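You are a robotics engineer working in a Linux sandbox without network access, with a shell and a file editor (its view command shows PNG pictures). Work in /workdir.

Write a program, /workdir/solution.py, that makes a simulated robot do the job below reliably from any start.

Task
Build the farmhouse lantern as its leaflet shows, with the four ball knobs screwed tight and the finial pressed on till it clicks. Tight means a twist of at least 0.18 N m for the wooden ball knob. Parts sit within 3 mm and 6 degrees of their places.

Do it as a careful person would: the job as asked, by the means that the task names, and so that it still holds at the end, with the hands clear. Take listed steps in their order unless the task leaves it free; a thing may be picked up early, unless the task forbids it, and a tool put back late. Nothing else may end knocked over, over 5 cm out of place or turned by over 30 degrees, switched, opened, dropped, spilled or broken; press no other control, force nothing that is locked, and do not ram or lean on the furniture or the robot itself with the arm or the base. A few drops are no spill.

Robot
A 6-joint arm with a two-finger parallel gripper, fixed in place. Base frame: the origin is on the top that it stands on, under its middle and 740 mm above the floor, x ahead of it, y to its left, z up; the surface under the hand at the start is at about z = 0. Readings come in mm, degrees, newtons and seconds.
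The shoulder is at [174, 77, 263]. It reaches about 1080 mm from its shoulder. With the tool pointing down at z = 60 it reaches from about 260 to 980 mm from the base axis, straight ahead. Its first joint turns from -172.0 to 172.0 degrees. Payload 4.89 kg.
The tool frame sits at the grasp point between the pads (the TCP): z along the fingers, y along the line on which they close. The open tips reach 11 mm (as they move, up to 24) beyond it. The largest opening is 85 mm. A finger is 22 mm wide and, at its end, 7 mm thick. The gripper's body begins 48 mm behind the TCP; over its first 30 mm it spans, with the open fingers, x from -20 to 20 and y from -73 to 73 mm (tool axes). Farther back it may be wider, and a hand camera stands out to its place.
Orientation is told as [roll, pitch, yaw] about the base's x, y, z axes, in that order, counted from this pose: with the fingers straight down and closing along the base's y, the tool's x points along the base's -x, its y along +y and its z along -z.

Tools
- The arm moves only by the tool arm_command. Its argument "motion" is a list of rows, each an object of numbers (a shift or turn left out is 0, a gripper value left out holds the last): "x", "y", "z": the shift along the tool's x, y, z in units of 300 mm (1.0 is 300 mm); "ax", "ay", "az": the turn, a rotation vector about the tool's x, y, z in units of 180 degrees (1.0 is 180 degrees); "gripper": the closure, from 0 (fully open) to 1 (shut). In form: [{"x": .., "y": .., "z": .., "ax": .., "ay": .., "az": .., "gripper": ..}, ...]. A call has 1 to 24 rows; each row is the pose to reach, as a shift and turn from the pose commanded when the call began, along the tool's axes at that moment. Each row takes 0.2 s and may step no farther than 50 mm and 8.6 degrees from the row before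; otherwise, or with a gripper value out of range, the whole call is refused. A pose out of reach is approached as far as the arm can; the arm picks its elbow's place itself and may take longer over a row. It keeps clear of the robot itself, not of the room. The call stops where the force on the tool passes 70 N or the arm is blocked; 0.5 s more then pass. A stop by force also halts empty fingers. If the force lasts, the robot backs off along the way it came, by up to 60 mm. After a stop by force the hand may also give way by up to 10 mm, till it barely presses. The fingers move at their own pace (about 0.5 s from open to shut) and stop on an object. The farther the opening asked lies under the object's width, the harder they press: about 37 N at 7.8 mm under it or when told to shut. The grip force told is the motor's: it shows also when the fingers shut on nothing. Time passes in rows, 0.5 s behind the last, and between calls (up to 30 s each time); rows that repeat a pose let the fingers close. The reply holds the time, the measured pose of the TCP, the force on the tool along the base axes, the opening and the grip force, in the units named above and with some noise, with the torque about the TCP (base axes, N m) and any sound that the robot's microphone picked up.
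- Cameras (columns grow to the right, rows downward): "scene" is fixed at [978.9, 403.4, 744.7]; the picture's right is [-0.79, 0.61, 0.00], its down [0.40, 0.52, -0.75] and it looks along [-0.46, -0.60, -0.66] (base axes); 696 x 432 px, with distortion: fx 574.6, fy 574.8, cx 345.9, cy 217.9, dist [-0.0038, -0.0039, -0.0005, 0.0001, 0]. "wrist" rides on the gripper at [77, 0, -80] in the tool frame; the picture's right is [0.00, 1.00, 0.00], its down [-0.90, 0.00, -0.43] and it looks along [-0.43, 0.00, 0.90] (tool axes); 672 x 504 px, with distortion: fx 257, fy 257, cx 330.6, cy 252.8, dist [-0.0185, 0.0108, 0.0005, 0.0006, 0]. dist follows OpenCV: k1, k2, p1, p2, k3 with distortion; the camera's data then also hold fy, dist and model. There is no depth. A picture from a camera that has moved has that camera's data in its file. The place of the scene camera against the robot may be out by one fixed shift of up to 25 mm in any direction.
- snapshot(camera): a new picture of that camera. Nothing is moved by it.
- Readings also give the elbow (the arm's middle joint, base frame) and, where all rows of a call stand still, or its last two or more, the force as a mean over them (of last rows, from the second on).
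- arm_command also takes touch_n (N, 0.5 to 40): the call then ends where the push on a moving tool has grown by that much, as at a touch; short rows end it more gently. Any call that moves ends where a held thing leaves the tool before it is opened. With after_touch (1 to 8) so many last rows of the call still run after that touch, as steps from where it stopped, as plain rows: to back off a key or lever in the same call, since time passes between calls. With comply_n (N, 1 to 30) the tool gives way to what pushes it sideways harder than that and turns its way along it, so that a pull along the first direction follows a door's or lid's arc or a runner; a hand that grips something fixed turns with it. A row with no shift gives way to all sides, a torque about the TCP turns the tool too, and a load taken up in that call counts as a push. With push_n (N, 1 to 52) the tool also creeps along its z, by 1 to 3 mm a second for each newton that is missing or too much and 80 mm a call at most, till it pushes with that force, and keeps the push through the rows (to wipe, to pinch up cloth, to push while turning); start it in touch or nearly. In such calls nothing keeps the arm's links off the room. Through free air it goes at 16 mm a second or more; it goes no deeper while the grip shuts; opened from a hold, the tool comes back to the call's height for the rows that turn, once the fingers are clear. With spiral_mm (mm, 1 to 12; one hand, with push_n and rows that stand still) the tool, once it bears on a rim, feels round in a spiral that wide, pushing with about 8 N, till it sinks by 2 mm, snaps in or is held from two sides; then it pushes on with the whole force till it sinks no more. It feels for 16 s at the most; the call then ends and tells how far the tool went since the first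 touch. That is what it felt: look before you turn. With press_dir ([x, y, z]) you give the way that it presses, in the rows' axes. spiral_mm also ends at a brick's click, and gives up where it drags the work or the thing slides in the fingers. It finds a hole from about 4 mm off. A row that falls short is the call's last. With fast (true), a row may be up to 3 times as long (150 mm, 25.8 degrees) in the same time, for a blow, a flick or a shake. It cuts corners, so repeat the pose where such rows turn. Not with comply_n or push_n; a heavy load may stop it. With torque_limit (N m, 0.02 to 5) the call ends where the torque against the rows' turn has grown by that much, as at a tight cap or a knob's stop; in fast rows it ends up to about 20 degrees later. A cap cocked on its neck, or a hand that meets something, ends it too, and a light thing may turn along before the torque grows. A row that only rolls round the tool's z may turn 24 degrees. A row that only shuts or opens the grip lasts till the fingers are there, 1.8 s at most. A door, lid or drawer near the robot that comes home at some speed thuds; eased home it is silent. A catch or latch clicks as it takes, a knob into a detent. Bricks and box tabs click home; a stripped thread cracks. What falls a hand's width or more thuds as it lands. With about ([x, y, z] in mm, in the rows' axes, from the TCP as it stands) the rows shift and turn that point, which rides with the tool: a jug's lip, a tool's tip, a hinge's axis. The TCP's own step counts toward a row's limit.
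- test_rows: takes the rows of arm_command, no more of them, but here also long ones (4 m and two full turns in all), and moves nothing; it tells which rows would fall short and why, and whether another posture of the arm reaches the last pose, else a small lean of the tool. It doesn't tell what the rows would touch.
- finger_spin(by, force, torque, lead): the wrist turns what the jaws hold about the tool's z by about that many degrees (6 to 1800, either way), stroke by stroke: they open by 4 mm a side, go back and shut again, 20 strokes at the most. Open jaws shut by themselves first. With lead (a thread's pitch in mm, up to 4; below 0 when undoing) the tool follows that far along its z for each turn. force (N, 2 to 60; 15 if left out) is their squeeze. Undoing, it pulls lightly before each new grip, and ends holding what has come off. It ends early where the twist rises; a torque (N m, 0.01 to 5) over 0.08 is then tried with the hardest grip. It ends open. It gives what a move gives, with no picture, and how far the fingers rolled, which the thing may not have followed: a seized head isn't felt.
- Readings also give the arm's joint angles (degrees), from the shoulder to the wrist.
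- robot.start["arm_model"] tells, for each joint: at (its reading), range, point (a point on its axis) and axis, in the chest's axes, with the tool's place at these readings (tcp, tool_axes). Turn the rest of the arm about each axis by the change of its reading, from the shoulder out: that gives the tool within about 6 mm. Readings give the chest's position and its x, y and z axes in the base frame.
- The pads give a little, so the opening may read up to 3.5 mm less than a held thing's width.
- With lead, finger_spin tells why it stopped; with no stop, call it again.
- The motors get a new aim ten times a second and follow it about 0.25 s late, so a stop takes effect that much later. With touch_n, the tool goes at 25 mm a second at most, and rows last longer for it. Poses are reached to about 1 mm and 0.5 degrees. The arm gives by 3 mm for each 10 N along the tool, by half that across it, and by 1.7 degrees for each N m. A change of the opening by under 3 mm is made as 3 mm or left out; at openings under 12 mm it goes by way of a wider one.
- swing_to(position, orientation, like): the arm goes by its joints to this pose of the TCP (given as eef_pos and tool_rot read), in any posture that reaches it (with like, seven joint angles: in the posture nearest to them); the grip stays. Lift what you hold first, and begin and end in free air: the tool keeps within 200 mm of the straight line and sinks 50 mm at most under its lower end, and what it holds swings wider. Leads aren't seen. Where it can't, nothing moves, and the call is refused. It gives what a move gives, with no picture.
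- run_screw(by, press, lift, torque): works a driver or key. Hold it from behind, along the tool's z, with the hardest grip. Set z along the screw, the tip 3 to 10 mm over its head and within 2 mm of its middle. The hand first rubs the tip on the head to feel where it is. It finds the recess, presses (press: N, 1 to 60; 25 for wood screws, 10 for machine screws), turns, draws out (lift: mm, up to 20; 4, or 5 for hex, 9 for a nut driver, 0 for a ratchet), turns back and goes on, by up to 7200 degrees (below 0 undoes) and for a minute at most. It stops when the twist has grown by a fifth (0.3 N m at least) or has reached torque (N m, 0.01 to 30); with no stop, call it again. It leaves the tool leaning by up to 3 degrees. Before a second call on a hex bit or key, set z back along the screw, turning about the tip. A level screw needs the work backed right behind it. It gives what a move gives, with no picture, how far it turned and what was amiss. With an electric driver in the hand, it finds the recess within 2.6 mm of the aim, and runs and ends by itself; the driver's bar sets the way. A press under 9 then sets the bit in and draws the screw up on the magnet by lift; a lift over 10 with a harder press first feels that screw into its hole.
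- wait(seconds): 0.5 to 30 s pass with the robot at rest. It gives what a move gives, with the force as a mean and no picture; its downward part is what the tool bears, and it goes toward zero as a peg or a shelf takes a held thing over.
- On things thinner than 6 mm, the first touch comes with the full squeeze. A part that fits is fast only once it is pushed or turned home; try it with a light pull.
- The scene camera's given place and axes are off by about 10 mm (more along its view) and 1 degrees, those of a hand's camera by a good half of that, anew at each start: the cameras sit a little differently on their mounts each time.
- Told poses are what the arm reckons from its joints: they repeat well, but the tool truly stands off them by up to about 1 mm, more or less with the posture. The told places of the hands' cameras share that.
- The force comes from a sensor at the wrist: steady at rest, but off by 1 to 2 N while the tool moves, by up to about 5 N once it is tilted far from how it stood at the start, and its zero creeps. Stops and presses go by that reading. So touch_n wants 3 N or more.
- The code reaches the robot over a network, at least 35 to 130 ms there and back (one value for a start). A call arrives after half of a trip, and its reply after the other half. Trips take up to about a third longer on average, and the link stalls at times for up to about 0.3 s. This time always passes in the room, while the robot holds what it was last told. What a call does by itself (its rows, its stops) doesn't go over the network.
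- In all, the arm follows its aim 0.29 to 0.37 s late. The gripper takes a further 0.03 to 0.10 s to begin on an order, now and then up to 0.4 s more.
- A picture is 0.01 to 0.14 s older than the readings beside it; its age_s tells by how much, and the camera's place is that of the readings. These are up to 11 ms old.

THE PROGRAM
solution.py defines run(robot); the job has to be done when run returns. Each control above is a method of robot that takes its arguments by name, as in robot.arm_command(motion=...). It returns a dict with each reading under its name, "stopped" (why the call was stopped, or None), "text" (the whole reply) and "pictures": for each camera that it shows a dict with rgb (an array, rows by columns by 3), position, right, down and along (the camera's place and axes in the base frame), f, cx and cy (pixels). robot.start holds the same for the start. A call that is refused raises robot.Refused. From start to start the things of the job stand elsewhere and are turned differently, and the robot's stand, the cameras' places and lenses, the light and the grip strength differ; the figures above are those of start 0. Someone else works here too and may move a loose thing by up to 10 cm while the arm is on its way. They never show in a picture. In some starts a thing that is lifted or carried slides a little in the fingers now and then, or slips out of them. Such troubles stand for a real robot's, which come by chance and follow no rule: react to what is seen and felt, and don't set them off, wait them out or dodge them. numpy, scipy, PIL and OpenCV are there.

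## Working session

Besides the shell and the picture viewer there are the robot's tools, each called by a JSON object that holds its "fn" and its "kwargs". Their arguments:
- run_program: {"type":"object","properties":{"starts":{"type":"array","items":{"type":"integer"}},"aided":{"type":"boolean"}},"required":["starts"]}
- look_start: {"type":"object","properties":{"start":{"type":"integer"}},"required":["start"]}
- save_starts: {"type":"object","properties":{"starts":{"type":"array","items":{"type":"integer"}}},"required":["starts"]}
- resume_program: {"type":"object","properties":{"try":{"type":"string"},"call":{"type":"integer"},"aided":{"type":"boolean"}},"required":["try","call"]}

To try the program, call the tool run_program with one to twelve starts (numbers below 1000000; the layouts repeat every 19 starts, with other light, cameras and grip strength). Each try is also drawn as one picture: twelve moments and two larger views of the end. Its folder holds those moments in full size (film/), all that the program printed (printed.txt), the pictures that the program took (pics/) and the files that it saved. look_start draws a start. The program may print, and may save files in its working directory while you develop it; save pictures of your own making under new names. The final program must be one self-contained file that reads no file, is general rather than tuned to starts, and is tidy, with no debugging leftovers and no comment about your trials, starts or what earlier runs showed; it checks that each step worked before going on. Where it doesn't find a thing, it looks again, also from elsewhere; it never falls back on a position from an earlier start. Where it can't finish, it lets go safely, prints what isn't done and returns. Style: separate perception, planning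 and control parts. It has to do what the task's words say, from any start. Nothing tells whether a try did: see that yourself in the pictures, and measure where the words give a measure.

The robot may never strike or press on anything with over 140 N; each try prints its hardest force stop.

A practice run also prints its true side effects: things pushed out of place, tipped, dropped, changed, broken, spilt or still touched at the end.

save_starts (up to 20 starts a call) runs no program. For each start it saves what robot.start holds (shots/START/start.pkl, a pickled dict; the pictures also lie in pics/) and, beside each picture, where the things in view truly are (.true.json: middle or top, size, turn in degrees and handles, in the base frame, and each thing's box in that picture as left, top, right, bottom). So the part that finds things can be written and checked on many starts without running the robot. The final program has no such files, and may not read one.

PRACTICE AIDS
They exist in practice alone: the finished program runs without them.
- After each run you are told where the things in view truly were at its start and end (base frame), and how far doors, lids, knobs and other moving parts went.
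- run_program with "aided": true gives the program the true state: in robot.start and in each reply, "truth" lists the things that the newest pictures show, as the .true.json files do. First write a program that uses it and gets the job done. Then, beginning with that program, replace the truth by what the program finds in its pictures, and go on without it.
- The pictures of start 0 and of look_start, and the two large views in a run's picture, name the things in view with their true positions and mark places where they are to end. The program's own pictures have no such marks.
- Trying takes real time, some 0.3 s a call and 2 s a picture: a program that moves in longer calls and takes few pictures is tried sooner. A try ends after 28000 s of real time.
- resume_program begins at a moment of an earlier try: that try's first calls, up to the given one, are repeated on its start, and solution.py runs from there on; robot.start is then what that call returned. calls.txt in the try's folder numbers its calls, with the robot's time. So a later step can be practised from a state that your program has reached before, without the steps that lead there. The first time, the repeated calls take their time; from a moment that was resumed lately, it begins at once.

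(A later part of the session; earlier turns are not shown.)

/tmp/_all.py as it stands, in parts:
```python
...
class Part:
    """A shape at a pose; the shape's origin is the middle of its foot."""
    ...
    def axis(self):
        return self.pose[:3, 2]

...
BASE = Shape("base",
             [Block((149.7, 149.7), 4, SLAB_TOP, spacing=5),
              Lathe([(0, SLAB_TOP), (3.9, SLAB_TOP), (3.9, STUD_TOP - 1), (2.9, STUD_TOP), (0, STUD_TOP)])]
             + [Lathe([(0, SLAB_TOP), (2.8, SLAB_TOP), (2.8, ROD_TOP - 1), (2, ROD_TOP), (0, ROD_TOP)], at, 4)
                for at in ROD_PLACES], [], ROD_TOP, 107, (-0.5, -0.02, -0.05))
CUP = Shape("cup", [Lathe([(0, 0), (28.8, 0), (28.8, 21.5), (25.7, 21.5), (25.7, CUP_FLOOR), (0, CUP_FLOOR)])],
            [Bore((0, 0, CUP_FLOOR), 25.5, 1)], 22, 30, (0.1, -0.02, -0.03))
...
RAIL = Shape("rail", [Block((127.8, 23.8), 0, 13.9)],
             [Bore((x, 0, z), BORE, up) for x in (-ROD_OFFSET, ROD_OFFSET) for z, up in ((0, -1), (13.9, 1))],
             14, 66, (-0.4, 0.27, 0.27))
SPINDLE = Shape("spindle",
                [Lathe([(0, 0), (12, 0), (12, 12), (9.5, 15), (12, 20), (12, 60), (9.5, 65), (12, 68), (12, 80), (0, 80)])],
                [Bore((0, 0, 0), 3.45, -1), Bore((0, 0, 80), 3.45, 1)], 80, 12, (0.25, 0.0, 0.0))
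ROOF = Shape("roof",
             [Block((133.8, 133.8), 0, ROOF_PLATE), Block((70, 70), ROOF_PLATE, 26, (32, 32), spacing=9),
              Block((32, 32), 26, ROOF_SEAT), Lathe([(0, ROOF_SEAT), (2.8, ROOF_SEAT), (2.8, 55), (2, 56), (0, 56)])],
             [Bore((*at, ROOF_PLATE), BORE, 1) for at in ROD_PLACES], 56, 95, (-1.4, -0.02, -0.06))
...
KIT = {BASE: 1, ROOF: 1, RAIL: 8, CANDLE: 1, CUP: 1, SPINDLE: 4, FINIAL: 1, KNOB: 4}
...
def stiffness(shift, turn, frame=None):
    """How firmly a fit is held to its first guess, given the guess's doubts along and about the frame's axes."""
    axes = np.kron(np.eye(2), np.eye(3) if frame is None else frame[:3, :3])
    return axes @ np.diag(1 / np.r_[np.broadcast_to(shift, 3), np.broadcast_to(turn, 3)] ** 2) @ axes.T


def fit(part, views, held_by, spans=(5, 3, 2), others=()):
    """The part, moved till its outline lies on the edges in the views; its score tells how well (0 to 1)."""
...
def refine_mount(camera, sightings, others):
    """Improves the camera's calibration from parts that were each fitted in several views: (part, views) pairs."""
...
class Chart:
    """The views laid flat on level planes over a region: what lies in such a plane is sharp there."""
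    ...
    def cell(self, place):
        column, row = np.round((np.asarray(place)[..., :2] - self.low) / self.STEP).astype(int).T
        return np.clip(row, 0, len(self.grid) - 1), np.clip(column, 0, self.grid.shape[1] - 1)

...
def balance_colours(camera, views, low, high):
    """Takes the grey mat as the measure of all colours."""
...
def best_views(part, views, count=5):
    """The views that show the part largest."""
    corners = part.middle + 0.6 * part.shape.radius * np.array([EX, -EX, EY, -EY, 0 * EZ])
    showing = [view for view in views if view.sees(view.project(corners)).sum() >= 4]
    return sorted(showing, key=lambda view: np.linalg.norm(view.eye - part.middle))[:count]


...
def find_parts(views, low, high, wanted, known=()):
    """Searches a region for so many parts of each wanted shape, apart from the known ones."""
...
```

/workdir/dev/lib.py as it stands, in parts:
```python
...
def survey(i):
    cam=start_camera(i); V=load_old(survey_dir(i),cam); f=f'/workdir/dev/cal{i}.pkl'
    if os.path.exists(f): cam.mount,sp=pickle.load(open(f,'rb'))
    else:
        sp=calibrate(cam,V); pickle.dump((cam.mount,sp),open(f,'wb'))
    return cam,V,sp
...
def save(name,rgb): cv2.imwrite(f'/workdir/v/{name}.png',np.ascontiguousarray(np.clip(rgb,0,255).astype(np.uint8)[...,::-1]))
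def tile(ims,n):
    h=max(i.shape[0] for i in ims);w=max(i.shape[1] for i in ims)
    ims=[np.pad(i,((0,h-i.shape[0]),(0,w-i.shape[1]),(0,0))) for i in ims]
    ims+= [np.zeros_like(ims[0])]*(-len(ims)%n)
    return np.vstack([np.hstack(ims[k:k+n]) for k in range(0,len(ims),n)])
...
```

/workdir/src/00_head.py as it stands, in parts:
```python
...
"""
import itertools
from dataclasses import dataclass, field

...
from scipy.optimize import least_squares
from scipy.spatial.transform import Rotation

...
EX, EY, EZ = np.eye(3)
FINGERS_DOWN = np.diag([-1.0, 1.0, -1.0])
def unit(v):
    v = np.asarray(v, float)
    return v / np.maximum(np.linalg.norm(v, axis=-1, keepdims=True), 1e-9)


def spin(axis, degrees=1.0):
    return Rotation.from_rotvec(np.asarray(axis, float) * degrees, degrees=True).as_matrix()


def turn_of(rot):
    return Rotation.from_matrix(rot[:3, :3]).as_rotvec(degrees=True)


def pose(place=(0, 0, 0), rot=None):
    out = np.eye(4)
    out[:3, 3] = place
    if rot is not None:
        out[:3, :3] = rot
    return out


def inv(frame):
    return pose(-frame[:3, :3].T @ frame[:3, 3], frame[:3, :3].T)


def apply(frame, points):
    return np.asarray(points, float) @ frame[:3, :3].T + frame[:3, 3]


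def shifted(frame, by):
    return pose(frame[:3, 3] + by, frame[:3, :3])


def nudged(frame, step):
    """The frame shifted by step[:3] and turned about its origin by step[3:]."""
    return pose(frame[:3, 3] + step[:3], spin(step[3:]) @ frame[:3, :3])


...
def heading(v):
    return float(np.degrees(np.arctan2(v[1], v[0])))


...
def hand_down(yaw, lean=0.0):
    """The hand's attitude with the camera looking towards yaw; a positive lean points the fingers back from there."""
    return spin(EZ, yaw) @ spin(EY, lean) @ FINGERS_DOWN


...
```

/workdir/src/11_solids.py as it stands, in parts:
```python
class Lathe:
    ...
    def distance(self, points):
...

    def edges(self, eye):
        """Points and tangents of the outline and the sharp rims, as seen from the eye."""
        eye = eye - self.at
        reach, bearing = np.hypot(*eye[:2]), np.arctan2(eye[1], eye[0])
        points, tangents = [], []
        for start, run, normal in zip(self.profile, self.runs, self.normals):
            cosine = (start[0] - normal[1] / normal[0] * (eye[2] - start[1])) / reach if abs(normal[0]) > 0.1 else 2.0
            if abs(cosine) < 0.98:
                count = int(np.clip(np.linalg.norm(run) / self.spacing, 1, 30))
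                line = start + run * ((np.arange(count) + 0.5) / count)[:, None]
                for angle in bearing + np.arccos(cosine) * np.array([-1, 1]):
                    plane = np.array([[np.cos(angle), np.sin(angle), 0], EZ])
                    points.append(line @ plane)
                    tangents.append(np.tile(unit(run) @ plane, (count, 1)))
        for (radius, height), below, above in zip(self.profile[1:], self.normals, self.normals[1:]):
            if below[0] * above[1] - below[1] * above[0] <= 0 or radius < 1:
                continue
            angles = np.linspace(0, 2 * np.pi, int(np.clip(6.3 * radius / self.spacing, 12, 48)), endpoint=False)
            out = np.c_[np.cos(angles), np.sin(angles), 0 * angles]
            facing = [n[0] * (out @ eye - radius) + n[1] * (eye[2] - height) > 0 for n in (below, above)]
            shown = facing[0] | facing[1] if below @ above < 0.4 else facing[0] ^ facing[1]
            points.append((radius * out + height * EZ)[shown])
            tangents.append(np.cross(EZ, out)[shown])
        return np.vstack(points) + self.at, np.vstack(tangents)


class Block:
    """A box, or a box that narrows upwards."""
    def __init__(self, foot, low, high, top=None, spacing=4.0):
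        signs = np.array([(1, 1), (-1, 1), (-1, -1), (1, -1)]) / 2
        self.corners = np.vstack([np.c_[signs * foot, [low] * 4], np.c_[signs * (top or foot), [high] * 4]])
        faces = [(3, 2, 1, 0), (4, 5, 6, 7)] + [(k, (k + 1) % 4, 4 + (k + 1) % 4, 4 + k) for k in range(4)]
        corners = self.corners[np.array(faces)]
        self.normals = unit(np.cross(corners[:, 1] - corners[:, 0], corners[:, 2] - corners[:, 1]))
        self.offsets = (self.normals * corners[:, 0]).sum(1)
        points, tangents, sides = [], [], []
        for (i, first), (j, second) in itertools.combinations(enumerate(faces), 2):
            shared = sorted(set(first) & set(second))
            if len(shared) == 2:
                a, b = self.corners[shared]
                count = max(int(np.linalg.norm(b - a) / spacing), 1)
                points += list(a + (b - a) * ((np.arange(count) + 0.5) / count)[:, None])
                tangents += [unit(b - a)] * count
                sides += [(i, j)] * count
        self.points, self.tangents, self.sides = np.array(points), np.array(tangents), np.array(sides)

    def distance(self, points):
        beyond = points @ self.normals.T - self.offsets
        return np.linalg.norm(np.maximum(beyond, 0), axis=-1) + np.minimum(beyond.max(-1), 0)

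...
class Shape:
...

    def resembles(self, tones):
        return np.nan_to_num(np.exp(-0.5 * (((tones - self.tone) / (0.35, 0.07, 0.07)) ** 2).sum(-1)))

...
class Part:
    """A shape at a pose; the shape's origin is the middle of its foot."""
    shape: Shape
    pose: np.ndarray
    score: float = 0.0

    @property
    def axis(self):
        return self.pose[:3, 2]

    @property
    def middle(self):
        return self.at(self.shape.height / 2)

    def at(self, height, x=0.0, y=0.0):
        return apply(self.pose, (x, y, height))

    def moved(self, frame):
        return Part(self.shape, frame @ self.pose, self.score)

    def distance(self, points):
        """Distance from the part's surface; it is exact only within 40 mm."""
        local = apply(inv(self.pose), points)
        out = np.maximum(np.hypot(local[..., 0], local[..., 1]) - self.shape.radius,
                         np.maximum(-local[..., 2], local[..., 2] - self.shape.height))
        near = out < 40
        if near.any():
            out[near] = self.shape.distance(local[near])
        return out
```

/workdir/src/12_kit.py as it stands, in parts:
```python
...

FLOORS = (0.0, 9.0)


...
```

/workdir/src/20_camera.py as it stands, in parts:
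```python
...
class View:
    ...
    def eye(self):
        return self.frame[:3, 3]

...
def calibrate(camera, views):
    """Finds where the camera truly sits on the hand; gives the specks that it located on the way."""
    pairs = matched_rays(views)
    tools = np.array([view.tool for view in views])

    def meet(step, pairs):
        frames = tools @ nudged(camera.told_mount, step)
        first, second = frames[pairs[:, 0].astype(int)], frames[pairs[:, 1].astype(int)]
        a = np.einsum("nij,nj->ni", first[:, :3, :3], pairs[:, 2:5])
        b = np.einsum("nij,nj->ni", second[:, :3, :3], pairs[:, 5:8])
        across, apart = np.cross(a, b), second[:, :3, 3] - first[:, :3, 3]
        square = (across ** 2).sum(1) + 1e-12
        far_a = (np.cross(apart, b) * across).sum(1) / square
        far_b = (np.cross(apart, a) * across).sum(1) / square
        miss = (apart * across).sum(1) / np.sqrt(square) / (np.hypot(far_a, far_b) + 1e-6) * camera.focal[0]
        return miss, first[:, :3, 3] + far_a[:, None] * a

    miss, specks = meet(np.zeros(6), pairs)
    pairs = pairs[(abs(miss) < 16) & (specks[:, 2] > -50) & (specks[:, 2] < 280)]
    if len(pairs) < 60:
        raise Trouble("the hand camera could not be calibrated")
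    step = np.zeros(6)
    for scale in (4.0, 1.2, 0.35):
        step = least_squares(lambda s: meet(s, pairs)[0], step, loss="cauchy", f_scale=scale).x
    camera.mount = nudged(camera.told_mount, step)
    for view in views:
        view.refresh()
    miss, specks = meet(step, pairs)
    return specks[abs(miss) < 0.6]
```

View /workdir/v/a.png

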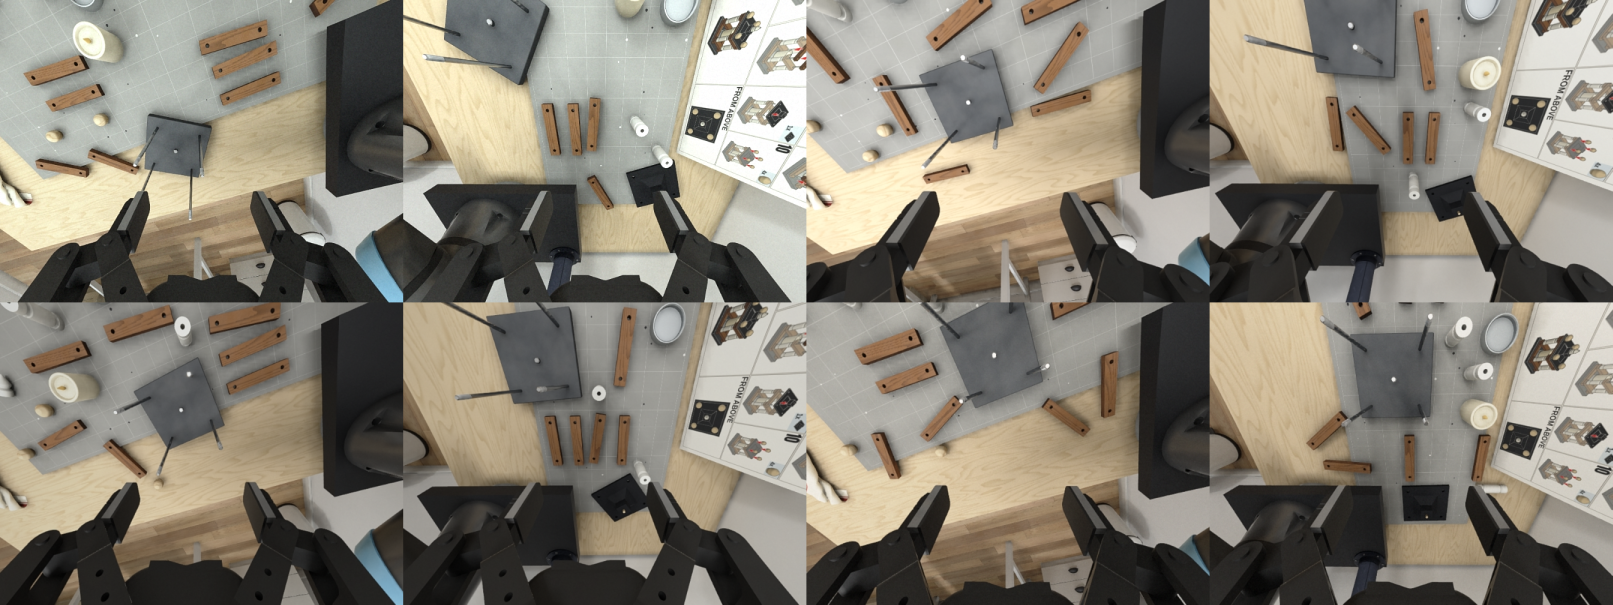

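```bash
cd /workdir
cat src/00_head.py > solution.py; cat >> solution.py <<'E'
def run(robot):
    np.set_printoptions(precision=2,suppress=True,linewidth=200)
    f=open('log.txt','w')
    def tool(r): return pose(r['eef_pos'],Rotation.from_euler('xyz',r['tool_rot'],degrees=True).as_matrix()@FINGERS_DOWN)
    S=dict(aim=tool(robot.start))
    def send(ps,tag='',**kw):
        rows=[]
        for p in ps:
            d=inv(S['aim'])@p; a=d[:3,3]/300;b=turn_of(d)/180
            rows.append(dict(zip(('x','y','z','ax','ay','az'),map(float,np.r_[a,b]))))
        t=time.time();r=robot.arm_command(motion=rows,**kw);S['aim']=ps[-1];T=tool(r)
        print(tag,T[:3,3]-ps[-1][:3,3],turn_of(T@inv(ps[-1])),r['stopped'],r['force'],r['clock'],'%.2f'%(time.time()-t),file=f)
    def line(p,n):
        a=S['aim'];return [nudged(a,np.r_[p[:3,3]-a[:3,3],turn_of(p@inv(a))]*k/n) for k in range(1,n+1)]
    import time
    P=pose((430,-255,260),hand_down(-30))
    send(line(P,10),'go')
    for k in range(5):
        send(line(shifted(P,(0,0,30)),2),'up');send(line(P,2),'down')
    for k in range(3): send([P],'hold')
    for k in range(1,8): send([shifted(P,(.3*k,0,0))],'x.3')
    for k in range(1,8): send([shifted(P,(0,0,-2*k))],'z2')
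    for k in range(4):
        send(line(shifted(P,(0,0,10)),1),'up');send(line(P,4),'touch',touch_n=5)
    for k in range(4):
        send(line(shifted(P,(0,0,10)),1),'up');send(line(P,4)+[P]*3,'downhold')
    for k in range(1,7): send([nudged(P,np.array([0,0,0,0,0,.15*k]))],'yaw')
    for k in range(5):
        send(line(shifted(P,(100,50,30)),4)+line(shifted(P,(100,50,30)),4)[::-1]+[P],'loop')
    for k in range(5):
        send([shifted(P,(0,0,4)),shifted(P,(.2*k,0,0))],'bob')
    f.close()
E
```

```text
(no output)
```

{"fn": "run_program", "kwargs": {"starts": [4]}}

```text
start 4: the program ran to its end; ended at 76 s after 60 calls; force stops 0; side effects: none; picture: runs/009_start4/film.png
truly, at the start (base frame, mm): slate lantern base middle [437.0, -246.0, 98.0], turned -180.0 degrees; candle cup middle [482.0, -401.0, 20.0], turned -180.0 degrees; flameless candle middle [392.0, -401.0, 51.0], turned -180.0 degrees; lantern rail middle [286.0, -122.0, 16.0], turned 39.0 degrees; lantern rail middle [756.0, -172.0, 16.0], turned -3.0 degrees; lantern rail middle [274.0, -216.0, 16.0], turned 5.0 degrees; lantern rail middle [622.0, -217.0, 16.0], turned 177.0 degrees; white spindle middle [322.0, -435.0, 49.0], turned -54.0 degrees; white spindle middle [552.0, -442.0, 49.0], turned -51.0 degrees; white spindle middle [228.0, -455.0, 49.0], turned 74.0 degrees; white spindle middle [653.0, -450.0, 49.0], turned 111.0 degrees; lantern rail middle [97.0, -318.0, 16.0], turned -16.0 degrees; lantern rail middle [622.0, -274.0, 16.0], turned 176.0 degrees; lantern rail middle [247.0, -371.0, 16.0], turned 177.0 degrees; lantern rail middle [662.0, -357.0, 16.0], turned -137.0 degrees; lantern roof middle [84.0, -439.0, 37.0], turned 90.0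 degrees
truly, at the end (base frame, mm): slate lantern base middle [437.0, -246.0, 98.0], turned -180.0 degrees; candle cup middle [482.0, -401.0, 20.0], turned -180.0 degrees; flameless candle middle [392.0, -401.0, 51.0], turned -180.0 degrees; lantern rail middle [286.0, -122.0, 16.0], turned 39.0 degrees; lantern rail middle [756.0, -172.0, 16.0], turned -3.0 degrees; lantern rail middle [274.0, -216.0, 16.0], turned 5.0 degrees; lantern rail middle [622.0, -217.0, 16.0], turned 177.0 degrees; white spindle middle [322.0, -435.0, 49.0], turned -54.0 degrees; white spindle middle [552.0, -442.0, 49.0], turned -51.0 degrees; white spindle middle [228.0, -455.0, 49.0], turned 74.0 degrees; white spindle middle [653.0, -450.0, 49.0], turned 111.0 degrees; lantern rail middle [97.0, -318.0, 16.0], turned -16.0 degrees; lantern rail middle [622.0, -274.0, 16.0], turned 176.0 degrees; lantern rail middle [247.0, -371.0, 16.0], turned 177.0 degrees; lantern rail middle [662.0, -357.0, 16.0], turned -137.0 degrees; lantern roof middle [84.0, -439.0, 37.0], turned 90.0 degrees
```

```bash
cd /workdir; cat $(ls -d runs/* | tail -1)/log.txt
```

```text
go [ 0.4  0.  -0.5] [0.24 0.21 0.2 ] None [0.1, -0.1, 0.1] 2.7 0.63
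up [0.3 0.2 0.6] [0.19 0.12 0.2 ] None [0.0, -0.2, -0.5] 4.0 0.30
down [ 0.6  0.  -0.8] [0.32 0.16 0.2 ] None [0.1, -0.1, 0.3] 5.1 0.24
up [0.4 0.2 0.5] [0.19 0.12 0.2 ] None [0.1, 0.0, -0.5] 6.2 0.43
down [0.3 0.1 0. ] [0.32 0.16 0.2 ] None [0.4, -0.3, 0.2] 7.4 0.26
up [ 0.4  0.5 -0.2] [0.19 0.12 0.2 ] None [0.1, 0.0, -0.2] 8.5 0.25
down [0.4 0.2 0.2] [0.32 0.16 0.2 ] None [0.3, 0.0, 0.4] 9.6 0.27
up [-0.1  0.1 -0.3] [0.19 0.12 0.2 ] None [0.5, 0.2, -0.4] 10.8 0.24
down [ 0.  -0.2 -0.3] [0.32 0.16 0.2 ] None [0.2, -0.1, 0.6] 11.9 0.45
up [-0.3  0.1  0.4] [0.19 0.12 0.2 ] None [0.2, -0.2, -0.7] 13.0 0.27
down [ 0.   0.  -0.4] [0.32 0.16 0.2 ] None [0.0, -0.3, 0.6] 14.2 0.28
hold [ 0.   0.1 -0.2] [0.19 0.12 0.2 ] None [0.2, -0.1, 0.7] 15.2 0.23
hold [ 0.   0.1 -0.2] [0.19 0.12 0.2 ] None [0.3, -0.3, 0.5] 16.1 0.20
hold [ 0.   0.1 -0.2] [0.19 0.12 0.2 ] None [0.3, -0.4, 0.4] 17.1 0.39
x.3 [-0.3  0.1 -0.2] [0.19 0.12 0.2 ] None [0.4, -0.1, 0.5] 18.0 0.20
x.3 [ 0.5 -0.2  0. ] [0.24 0.21 0.2 ] None [0.2, 0.0, 0.2] 18.9 0.20
x.3 [ 0.2 -0.2  0.1] [0.19 0.12 0.2 ] None [0.4, 0.0, 0.1] 19.9 0.20
x.3 [-0.1 -0.2  0.1] [0.19 0.12 0.2 ] None [0.2, 0.0, 0.4] 20.8 0.20
x.3 [ 0.5  0.  -0.2] [0.19 0.12 0.2 ] None [0.3, 0.2, 0.1] 21.8 0.22
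x.3 [ 0.2  0.  -0.2] [0.19 0.12 0.2 ] None [-0.1, 0.0, 0.1] 22.7 0.35
x.3 [-0.1  0.  -0.2] [0.19 0.12 0.2 ] None [0.0, 0.0, -0.1] 23.6 0.20
z2 [ 0.3 -0.5 -0.3] [0.27 0.07 0.2 ] None [0.5, -0.2, 0.2] 24.5 0.21
z2 [ 0.2 -0.4  0.6] [0.19 0.12 0.2 ] None [0.2, -0.3, -0.1] 25.4 0.20
z2 [ 0.  -0.3  0.4] [0.19 0.12 0.2 ] None [0.4, 0.2, 0.2] 26.6 0.28
z2 [ 0.2 -0.6  0.4] [0.19 0.12 0.2 ] None [0.1, -0.2, 0.5] 27.5 0.20
z2 [ 0.3 -0.5  0. ] [0.19 0.12 0.2 ] None [0.1, 0.2, 0.3] 28.4 0.38
z2 [ 0.4 -0.4  0.3] [0.27 0.07 0.2 ] None [0.4, -0.3, 0.3] 29.4 0.20
z2 [ 0.2 -0.4 -0.1] [0.32 0.16 0.2 ] None [0.3, -0.2, 0.4] 30.3 0.21
up [ 0.5 -0.5  0.1] [0.19 0.12 0.2 ] None [0.5, 0.0, -0.5] 31.2 0.21
touch [ 0.2 -0.2 -0.1] [0.19 0.12 0.2 ] None [0.5, -0.3, 0.3] 32.7 0.32
up [ 0.1 -0.2 -0.2] [0.19 0.12 0.2 ] None [0.2, -0.3, -0.5] 33.6 0.42
touch [0.2 0.  0.1] [0.19 0.12 0.2 ] None [0.3, -0.3, 0.4] 35.1 0.32
up [0.2 0.  0.1] [0.19 0.12 0.2 ] None [-0.1, -0.5, -0.3] 36.1 0.24
touch [ 0.3 -0.5 -0.5] [0.27 0.07 0.2 ] None [-0.1, -0.2, 0.2] 37.6 0.36
up [ 0.1 -0.3  0.3] [0.19 0.12 0.2 ] None [0.4, 0.0, -0.5] 38.5 0.20
touch [ 0.1 -0.1 -0.2] [0.27 0.07 0.2 ] None [0.6, -0.1, 0.3] 40.0 0.51
up [ 0.1 -0.1 -0.1] [0.19 0.12 0.2 ] None [0.3, -0.3, -0.6] 41.0 0.22
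downhold [-0.1  0.   0. ] [0.19 0.12 0.2 ] None [-0.1, -0.4, 0.3] 43.1 0.43
up [-0.2  0.  -0.3] [0.19 0.12 0.2 ] None [0.1, -0.1, -0.8] 44.0 0.22
downhold [0.1 0.1 0. ] [0.19 0.12 0.2 ] None [0.0, -0.3, 0.3] 46.2 0.63
up [-0.2  0.   0.2] [0.19 0.12 0.2 ] None [0.3, -0.2, -0.5] 47.1 0.21
downhold [ 0.2 -0.4 -0.1] [0.19 0.12 0.2 ] None [0.5, -0.6, 0.3] 49.2 0.46
up [ 0.2 -0.4 -0.2] [0.19 0.12 0.2 ] None [0.0, 0.0, -0.5] 50.1 0.41
downhold [-0.2  0.  -0.4] [0.19 0.12 0.2 ] None [0.3, -0.1, 0.4] 52.3 0.50
yaw [-0.3  0.  -0.4] [0.19 0.12 0.05] None [0.4, -0.2, 0.2] 53.2 0.24
yaw [-0.3  0.  -0.4] [ 0.19  0.12 -0.1 ] None [0.3, -0.3, 0.4] 54.1 0.22
yaw [-0.3  0.  -0.4] [ 0.19  0.12 -0.25] None [0.2, 0.0, 0.6] 55.0 0.22
yaw [-0.2  0.  -0.4] [0.19 0.13 0.1 ] None [0.6, 0.0, 0.6] 56.0 0.40
yaw [-0.3  0.  -0.4] [ 0.19  0.13 -0.05] None [0.4, -0.1, 0.5] 56.9 0.21
yaw [-0.2  0.  -0.4] [ 0.18  0.13 -0.2 ] None [0.2, -0.1, 0.7] 57.8 0.21
loop [ 0.2 -0.2  0.4] [ 0.22 -0.01  0.2 ] None [0.5, -0.2, 0.1] 60.4 0.56
loop [ 0.4 -0.4 -0.4] [ 0.22 -0.01  0.2 ] None [0.7, -0.1, -0.1] 62.9 0.67
loop [ 0.4  0.1 -0.3] [ 0.22 -0.01  0.2 ] None [0.4, -0.4, 0.0] 65.5 0.52
loop [-0.1 -0.1  0.3] [ 0.22 -0.01  0.2 ] None [0.2, -0.4, 0.3] 68.0 0.69
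loop [ 0.3 -0.3  0.4] [ 0.22 -0.01  0.2 ] None [0.6, -0.2, 0.3] 70.5 0.54
bob [ 0.4 -0.2  0.3] [0.19 0.12 0.1 ] None [0.3, -0.1, 0.3] 71.6 0.41
bob [ 0.2 -0.1 -0.1] [0.19 0.12 0.1 ] None [0.5, -0.1, 0.4] 72.8 0.26
bob [ 0.3 -0.2 -0.3] [0.19 0.12 0.1 ] None [0.1, -0.6, 0.2] 73.9 0.23
bob [ 0.1 -0.1  0.2] [0.19 0.12 0.1 ] None [0.3, -0.4, 0.2] 75.1 0.24
bob [ 1.1 -0.3 -0.1] [0.24 0.21 0.1 ] None [0.3, -0.5, 0.2] 76.2 0.24
```

```bash
cd /workdir
cat > dev/t6.py <<'E'
exec(open('/workdir/dev/lib.py').read())
lo,hi=(-150,-600),(1020,110)
ims=[]
for i in map(int,sys.argv[1:]):
    cam,V,sp=survey(i)
    balance_colours(cam,V,lo,hi)
    f=f'/workdir/dev/found{i}.pkl'
    byname={s.name:s for s in KIT}
    if os.path.exists(f): F=[Part(byname[n],p,s) for n,p,s in pickle.load(open(f,'rb'))]
    else:
        F,C=find_parts(V,lo,hi,KIT); pickle.dump([(p.shape.name,p.pose,p.score) for p in F],open(f,'wb'))
    m0=cam.mount.copy()
    for it in range(4):
        S=[(p,best_views(p,V,8)) for p in F if p.score>.5 and p.shape in (RAIL,BASE,ROOF,SPINDLE,CUP)]
        zs=[p.pose[2,3] for p in F if p.shape is RAIL and p.axis[2]>.999]
        print(i,it,'score %.3f'%np.mean([p.score for p,_ in S]),'railz %.2f sd %.2f'%(np.median(zs),np.std(zs)),cam.mount[:3,3]-m0[:3,3],turn_of(cam.mount@inv(m0)))
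        refine_mount(cam,S,F)
        F=[fit(p,best_views(p,V,8),stiffness(3,3),(3,2),F) for p in F]
    im=np.zeros((300,500,3),np.uint8)
    for p in sp:
        if p[2]>14: cv2.circle(im,(int((p[0]+150)/2.4),int((110-p[1])/3)),1,(int(min(255,p[2])),255-int(min(255,p[2])),80),-1)
    ims.append(im)
save('a',tile(ims,2))
E
export OMP_NUM_THREADS=1 OPENBLAS_NUM_THREADS=1; python dev/t6.py 17 14 9 12
```

```text
17 0 score 0.719 railz 11.03 sd 3.04 [0. 0. 0.] [0. 0. 0.]
17 1 score 0.712 railz 10.45 sd 2.68 [-0.29 -0.01 -0.01] [0.   0.01 0.03]
17 2 score 0.713 railz 10.42 sd 2.63 [-0.62 -0.16 -0.04] [-0.01  0.05  0.06]
17 3 score 0.713 railz 10.40 sd 2.61 [-0.72 -0.21 -0.05] [-0.02  0.06  0.07]
14 0 score 0.749 railz 7.85 sd 0.42 [0. 0. 0.] [0. 0. 0.]
14 1 score 0.779 railz 8.29 sd 0.45 [ 0.23  0.17 -0.28] [ 0.02 -0.02  0.01]
14 2 score 0.779 railz 8.42 sd 0.44 [ 0.28  0.18 -0.38] [ 0.02 -0.02  0.01]
14 3 score 0.778 railz 8.44 sd 0.43 [ 0.31  0.19 -0.39] [ 0.02 -0.03  0.01]
9 0 score 0.747 railz 7.62 sd 2.95 [0. 0. 0.] [0. 0. 0.]
9 1 score 0.773 railz 7.83 sd 2.92 [-0.31 -0.09 -0.36] [-0.01  0.06  0.02]
9 2 score 0.772 railz 7.87 sd 2.92 [-0.39 -0.12 -0.44] [-0.01  0.07  0.02]
9 3 score 0.772 railz 7.90 sd 2.92 [-0.4  -0.13 -0.47] [-0.02  0.07  0.02]
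12 0 score 0.817 railz 8.69 sd 0.26 [0. 0. 0.] [0. 0. 0.]
12 1 score 0.847 railz 9.05 sd 0.16 [-0.1   0.06 -0.2 ] [ 0.01  0.03 -0.01]
12 2 score 0.847 railz 9.17 sd 0.16 [-0.11  0.08 -0.29] [ 0.01  0.03 -0.01]
12 3 score 0.847 railz 9.20 sd 0.16 [-0.08  0.09 -0.31] [ 0.01  0.03 -0.02]
```

View /workdir/v/a.png

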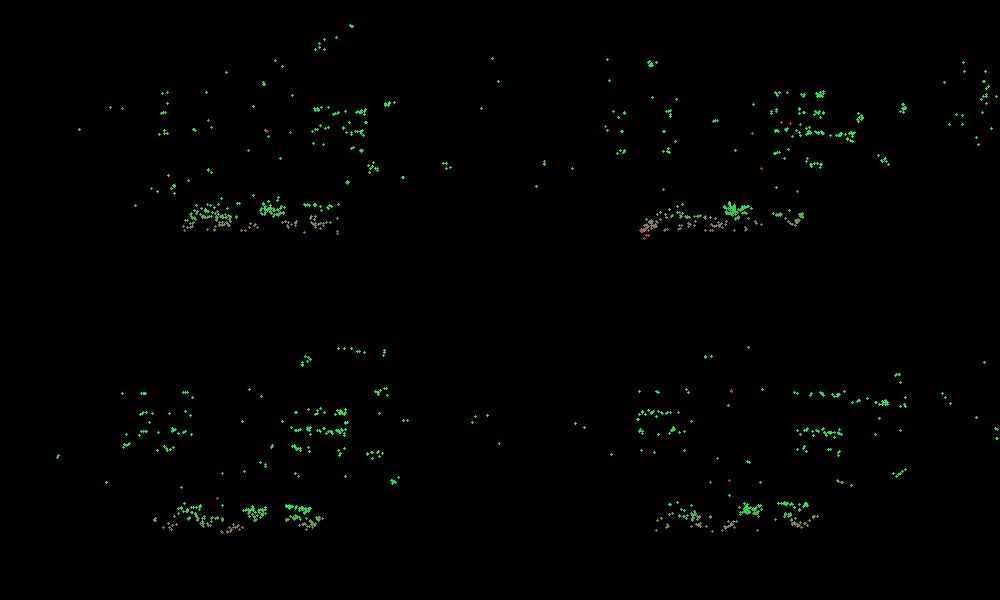

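```bash
cd /workdir; python - <<'E'
s=open('src/20_camera.py').read()
s=s.replace('''        step = least_squares(lambda s: meet(s, pairs)[0], step, loss="cauchy", f_scale=scale).x
''','''        step = least_squares(lambda s: meet(s, pairs)[0], step, loss="cauchy", f_scale=scale).x
    miss, specks = meet(step, pairs)
    on_table = pairs[(abs(miss) < 0.6) & (abs(specks[:, 2]) < 4.5)]
    step = least_squares(lambda s: np.r_[meet(s, pairs)[0], 0.1 * meet(s, on_table)[1][:, 2]], step,
                         loss="cauchy", f_scale=0.35).x
''')
open('src/20_camera.py','w').write(s)

s=open('src/11_solids.py').read()
s=s.replace('''    def edges(self, eye):
        """Points and tangents of the outline and the sharp rims, as seen from the eye."""''','''    def surface(self, spacing):
        rings = [start + run * share for start, run in zip(self.profile, self.runs)
                 for share in np.arange(0, 1, spacing / np.linalg.norm(run))]
        return self.at + [(radius * np.cos(angle), radius * np.sin(angle), height) for radius, height in rings
                          for angle in np.linspace(0, 2 * np.pi, int(6.3 * radius / spacing) + 2)[1:]]

    def edges(self, eye):
        """Points and tangents of the outline and the sharp rims, as seen from the eye."""''')
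s=s.replace('''        corners = self.corners[np.array(faces)]
''','''        self.faces = corners = self.corners[np.array(faces)]
''')
s=s.replace('''    def edges(self, eye):
        shown = (self.normals @ eye''','''    def surface(self, spacing):
        def line(a, b):
            return np.linspace(a, b, int(np.linalg.norm(b - a, axis=-1).max() / spacing) + 2)

        return np.vstack([line(line(a, b), line(d, c)).reshape(-1, 3) for a, b, c, d in self.faces])

    def edges(self, eye):
        shown = (self.normals @ eye''')
s=s.replace('''    def resembles(self, tones):''','''    @functools.cached_property
    def surface(self):
        return np.vstack([solid.surface(4.0) for solid in self.solids])

    def resembles(self, tones):''')
s=s.replace('''    def at(self, height, x=0.0''','''    @property
    def surface(self):
        return apply(self.pose, self.shape.surface)

    def at(self, height, x=0.0''')
open('src/11_solids.py','w').write(s)
s=open('src/00_head.py').read()
s=s.replace("import itertools\n","import functools\nimport itertools\n").replace("from scipy.spatial.transform","from scipy.spatial import ConvexHull\nfrom scipy.spatial.transform")
open('src/00_head.py','w').write(s)
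E
cat > src/23_fixtures.py <<'E'


class Fixtures:
    """What stands on the table besides the kit: the mat, the leaflet and any other clutter."""
    CLUTTER_HEIGHT, LEAFLET_HEIGHT = 45.0, 310.0

    def __init__(self, chart, specks, large_parts):
        self.chart = chart
        tones = chart.tones(10.0)
        seen = np.isfinite(tones[..., 0])
        tones = np.nan_to_num(tones)
        self.mat_frame, self.mat_half = self.find_mat(seen & (abs(tones) < (0.3, 0.05, 0.07)).all(2))
        floor = np.dstack([chart.grid, np.full(seen.shape, FLOORS[1])])
        odd = seen & (abs(tones[..., 1:] - TABLE_TONE[1:]) > 0.075).any(2) & (self.inside_mat(floor) < -4)
        for part in large_parts:
            odd &= part.distance(floor) > 25
        odd = cv2.morphologyEx(odd.astype(np.uint8), cv2.MORPH_CLOSE, np.ones((5, 5)))
        self.clutter = cv2.morphologyEx(odd, cv2.MORPH_OPEN, np.ones((25, 25))) > 0
        leaflet = self.find_leaflet(specks)
        tops = floor[::4, ::4][self.clutter[::4, ::4]]
        if len(leaflet):
            tops = tops[np.linalg.norm(tops[:, None, :2] - leaflet[::7, :2], axis=2).min(1) > 25]
        mat = apply(self.mat_frame, Block(2 * self.mat_half, -1, 0).surface(5.0))
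        self.points = np.vstack([leaflet, mat + (FLOORS[1] - 2) * EZ]
                                + [tops * (1, 1, 0) + z * EZ for z in (20, self.CLUTTER_HEIGHT)])

    def find_mat(self, grey):
        """The rectangle of the largest grey patch: its frame and its half sides."""
        labels, _ = ndimage.label(cv2.morphologyEx(grey.astype(np.uint8), cv2.MORPH_OPEN, np.ones((7, 7))))
        cells = self.chart.grid[labels == np.argmax(np.bincount(labels.ravel())[1:]) + 1]

        def bounds(yaw):
            found = []
            for along in (cells @ spin(EZ, yaw)[:2, :2]).T:
                counts, edges = np.histogram(along, np.arange(along.min() - 3, along.max() + 6, 3.0))
                full = np.flatnonzero(counts > 0.3 * np.percentile(counts, 80))
                found.append((edges[full[0]], edges[full[-1] + 1]))
            return np.array(found)

        yaw = min(sorted(np.arange(-45, 45, 0.5), key=abs), key=lambda angle: np.diff(bounds(angle)).prod())
        limits = bounds(yaw)
        return pose(rot=spin(EZ, yaw)) @ pose((*limits.mean(1), 0)), np.diff(limits)[:, 0] / 2 + 1.5

    def find_leaflet(self, specks):
        """Points on the leaning leaflet, from the plane of the specks on it and from its foot in the chart."""
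        specks = specks[(specks[:, 2] > 25) & self.clutter[self.chart.cell(specks)]]
        if len(specks) < 20:
            return np.zeros((0, 3))
        triples = specks[np.random.default_rng(0).integers(len(specks), size=(400, 3))]
        normals = unit(np.cross(triples[:, 1] - triples[:, 0], triples[:, 2] - triples[:, 0]))
        agree = abs(specks @ normals.T - (normals * triples[:, 0]).sum(1)) < 3
        specks = specks[agree[:, np.argmax(agree.sum(0) * (abs(normals[:, 2]) < 0.7) * normals.any(1))]]
        middle = specks.mean(0)
        normal = np.linalg.svd(specks - middle, full_matrices=False)[2][2]
        along = unit(np.cross(EZ, normal))
        up = np.cross(normal, along) / np.cross(normal, along)[2]
        line = middle - up * middle[2] + np.arange(-500, 501, 5.0)[:, None] * along
        runs, _ = ndimage.label(self.clutter[self.chart.cell(line + 25 * unit(up * (1, 1, 0)))])
        line = line[runs == runs[len(line) // 2]] if runs[len(line) // 2] else line[50:-50]
        return (line[:, None] + np.arange(0, self.LEAFLET_HEIGHT, 5.0)[:, None] * up).reshape(-1, 3)

    def inside_mat(self, points):
        return (self.mat_half - abs(apply(inv(self.mat_frame), points)[..., :2])).min(-1)

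    def floor(self, points):
        return np.where(self.inside_mat(points) > 0, FLOORS[1], FLOORS[0])
E
python - <<'E'
s=open('/workdir/src/12_kit.py').read()
s=s.replace("FLOORS = (0.0, 9.0)\n","FLOORS = (0.0, 9.0)               # the table's top and the mat's\nTABLE_TONE = (0.04, 0.10, 0.165)\n")
open('/workdir/src/12_kit.py','w').write(s)
E
rm dev/cal*.pkl dev/found*.pkl
cat > dev/t7.py <<'E'
exec(open('/workdir/dev/lib.py').read())
lo,hi=(-150,-600),(1050,110)
ims=[]
for i in map(int,sys.argv[2:]):
    cam,V,sp=survey(i)
    balance_colours(cam,V,lo,hi)
    F,C=find_parts(V,lo,hi,{BASE:1,ROOF:1})
    ch=Chart(V,lo,hi);t=time.time()
    X=Fixtures(ch,sp,F)
    T=np.nan_to_num(ch.tones(10.))
    rgb=np.clip(np.exp(5.1+np.dstack([T[...,0]+(2*T[...,1]+T[...,2])/3,T[...,0]+(T[...,2]-T[...,1])/3,T[...,0]-(T[...,1]+2*T[...,2])/3]))-12,0,255).astype(np.uint8)
    rgb[X.clutter,2]=255
    ins=X.inside_mat(np.dstack([ch.grid,0*ch.grid[...,0]]));rgb[abs(ins)<1.2]=(255,0,0)
    L=X.find_leaflet(sp);r,c=ch.cell(L[L[:,2]%50<1]);rgb[r,c]=(0,160,0)
    zs=sp[:,2]
    print(i,'%.1f'%(time.time()-t),X.mat_frame[:2,3],heading(X.mat_frame[:,0]),X.mat_half,len(X.points),L.min(0),L.max(0),'table',np.median(zs[abs(zs)<4.5]).round(1),(abs(zs)<4.5).sum(),'mat',np.median(zs[abs(zs-9)<4.5]).round(1))
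    ims.append(cv2.resize(rgb[::-1],None,fx=.66,fy=.66,interpolation=cv2.INTER_AREA))
save(sys.argv[1],tile(ims,3))
E
export OMP_NUM_THREADS=1 OPENBLAS_NUM_THREADS=1; python dev/t7.py a 0 1 2 3 4 5 6 7 8 & python dev/t7.py b 9 10 11 12 13 14 15 16 17 18 >/tmp/b.txt; wait; cat /tmp/b.txt
```

```text
0 0.7 [ 459.4  -287.26] -1.0 [429. 171.] 32646 [ 207.71 -651.89    0.  ] [ 458.35 -475.44  305.  ] table 0.6 80 mat 9.0
1 0.6 [ 477.  -298.5] 0.0 [384. 171.] 29630 [ 342.52 -665.9     0.  ] [ 473.03 -489.18  305.  ] table 0.6 196 mat 9.0
2 0.9 [ 452.81 -328.02] 8.5 [417. 174.] 35116 [ 159.93 -667.19    0.  ] [ 662.76 -483.32  305.  ] table -0.1 202 mat 8.5
3 0.6 [ 430.5 -298.5] 0.0 [430.5 171. ] 31318 [ 341.81 -669.5     0.  ] [ 473.13 -493.    305.  ] table -0.2 315 mat 8.7
4 0.6 [ 438.  -289.5] 0.0 [430.5 171. ] 31498 [ 370.13 -669.96    0.  ] [ 488.45 -489.63  305.  ] table 0.3 223 mat 9.0
5 0.7 [ 445.56 -299.83] 0.5 [415.5 171. ] 30760 [ 308.89 -667.05    0.  ] [ 437.91 -488.48  305.  ] table -0.1 163 mat 9.2
6 0.7 [ 481.5 -298.5] 0.0 [429.  172.5] 32448 [ 483.62 -669.58    0.  ] [ 785.77 -490.17  305.  ] table 0.0 603 mat 8.6
7 0.9 [ 475.86 -326.13] 4.0 [390.  181.5] 30502 [ 421.18 -666.57    0.  ] [ 471.35 -491.38  305.  ] table -0.2 328 mat 8.3
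8 0.6 [ 445.58 -301.39] 0.5 [414.  169.5] 30492 [ 365.22 -670.65    0.  ] [ 486.99 -491.39  305.  ] table -0.1 60 mat 9.5
9 0.6 [ 462.  -298.5] 0.0 [402. 171.] 29780 [ 333.23 -673.24    0.  ] [ 458.66 -499.2   305.  ] table -0.3 257 mat 8.6
10 0.6 [ 468.08 -299.7 ] 0.5 [393.  172.5] 30020 [ 356.88 -675.84    0.  ] [ 483.48 -498.65  305.  ] table 0.5 190 mat 9.3
11 0.6 [ 410.65 -294.89] 1.0 [402. 171.] 30648 [ 289.19 -675.85    0.  ] [ 414.78 -499.36  305.  ] table 0.0 177 mat 8.4
12 0.6 [ 465.6  -314.66] 3.5 [397.5 172.5] 30730 [ 319.7  -668.91    0.  ] [ 445.13 -492.39  305.  ] table -0.0 679 mat 9.0
13 0.7 [ 445.25 -319.52] 6.000000000000001 [420. 168.] 32198 [ 225.82 -665.53    0.  ] [ 471.2  -490.34  305.  ] table 0.2 167 mat 9.1
14 0.8 [ 408.49 -321.99] 6.000000000000001 [409.5 187.5] 36320 [ 119.8  -668.13    0.  ] [ 620.44 -491.18  305.  ] table -0.1 296 mat 8.5
15 0.8 [ 472.5 -304.5] 0.0 [396. 171.] 33410 [ 212.8  -680.08    0.  ] [ 714.74 -499.49  305.  ] table 0.4 121 mat 8.3
16 0.7 [ 432. -300.] 0.0 [429. 171.] 31456 [ 344.08 -665.77    0.  ] [ 469.21 -489.69  305.  ] table 0.4 47 mat 9.3
17 0.7 [ 502.57 -299.07] 0.5 [408. 171.] 30386 [ 375.14 -669.34    0.  ] [ 491.67 -493.41  305.  ] table 1.4 44 mat 9.8
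18 0.6 [ 436.5 -298.5] 0.0 [424.5 171. ] 30908 [ 387.44 -675.8     0.  ] [ 508.25 -498.24  305.  ] table -0.1 874 mat 8.9
```

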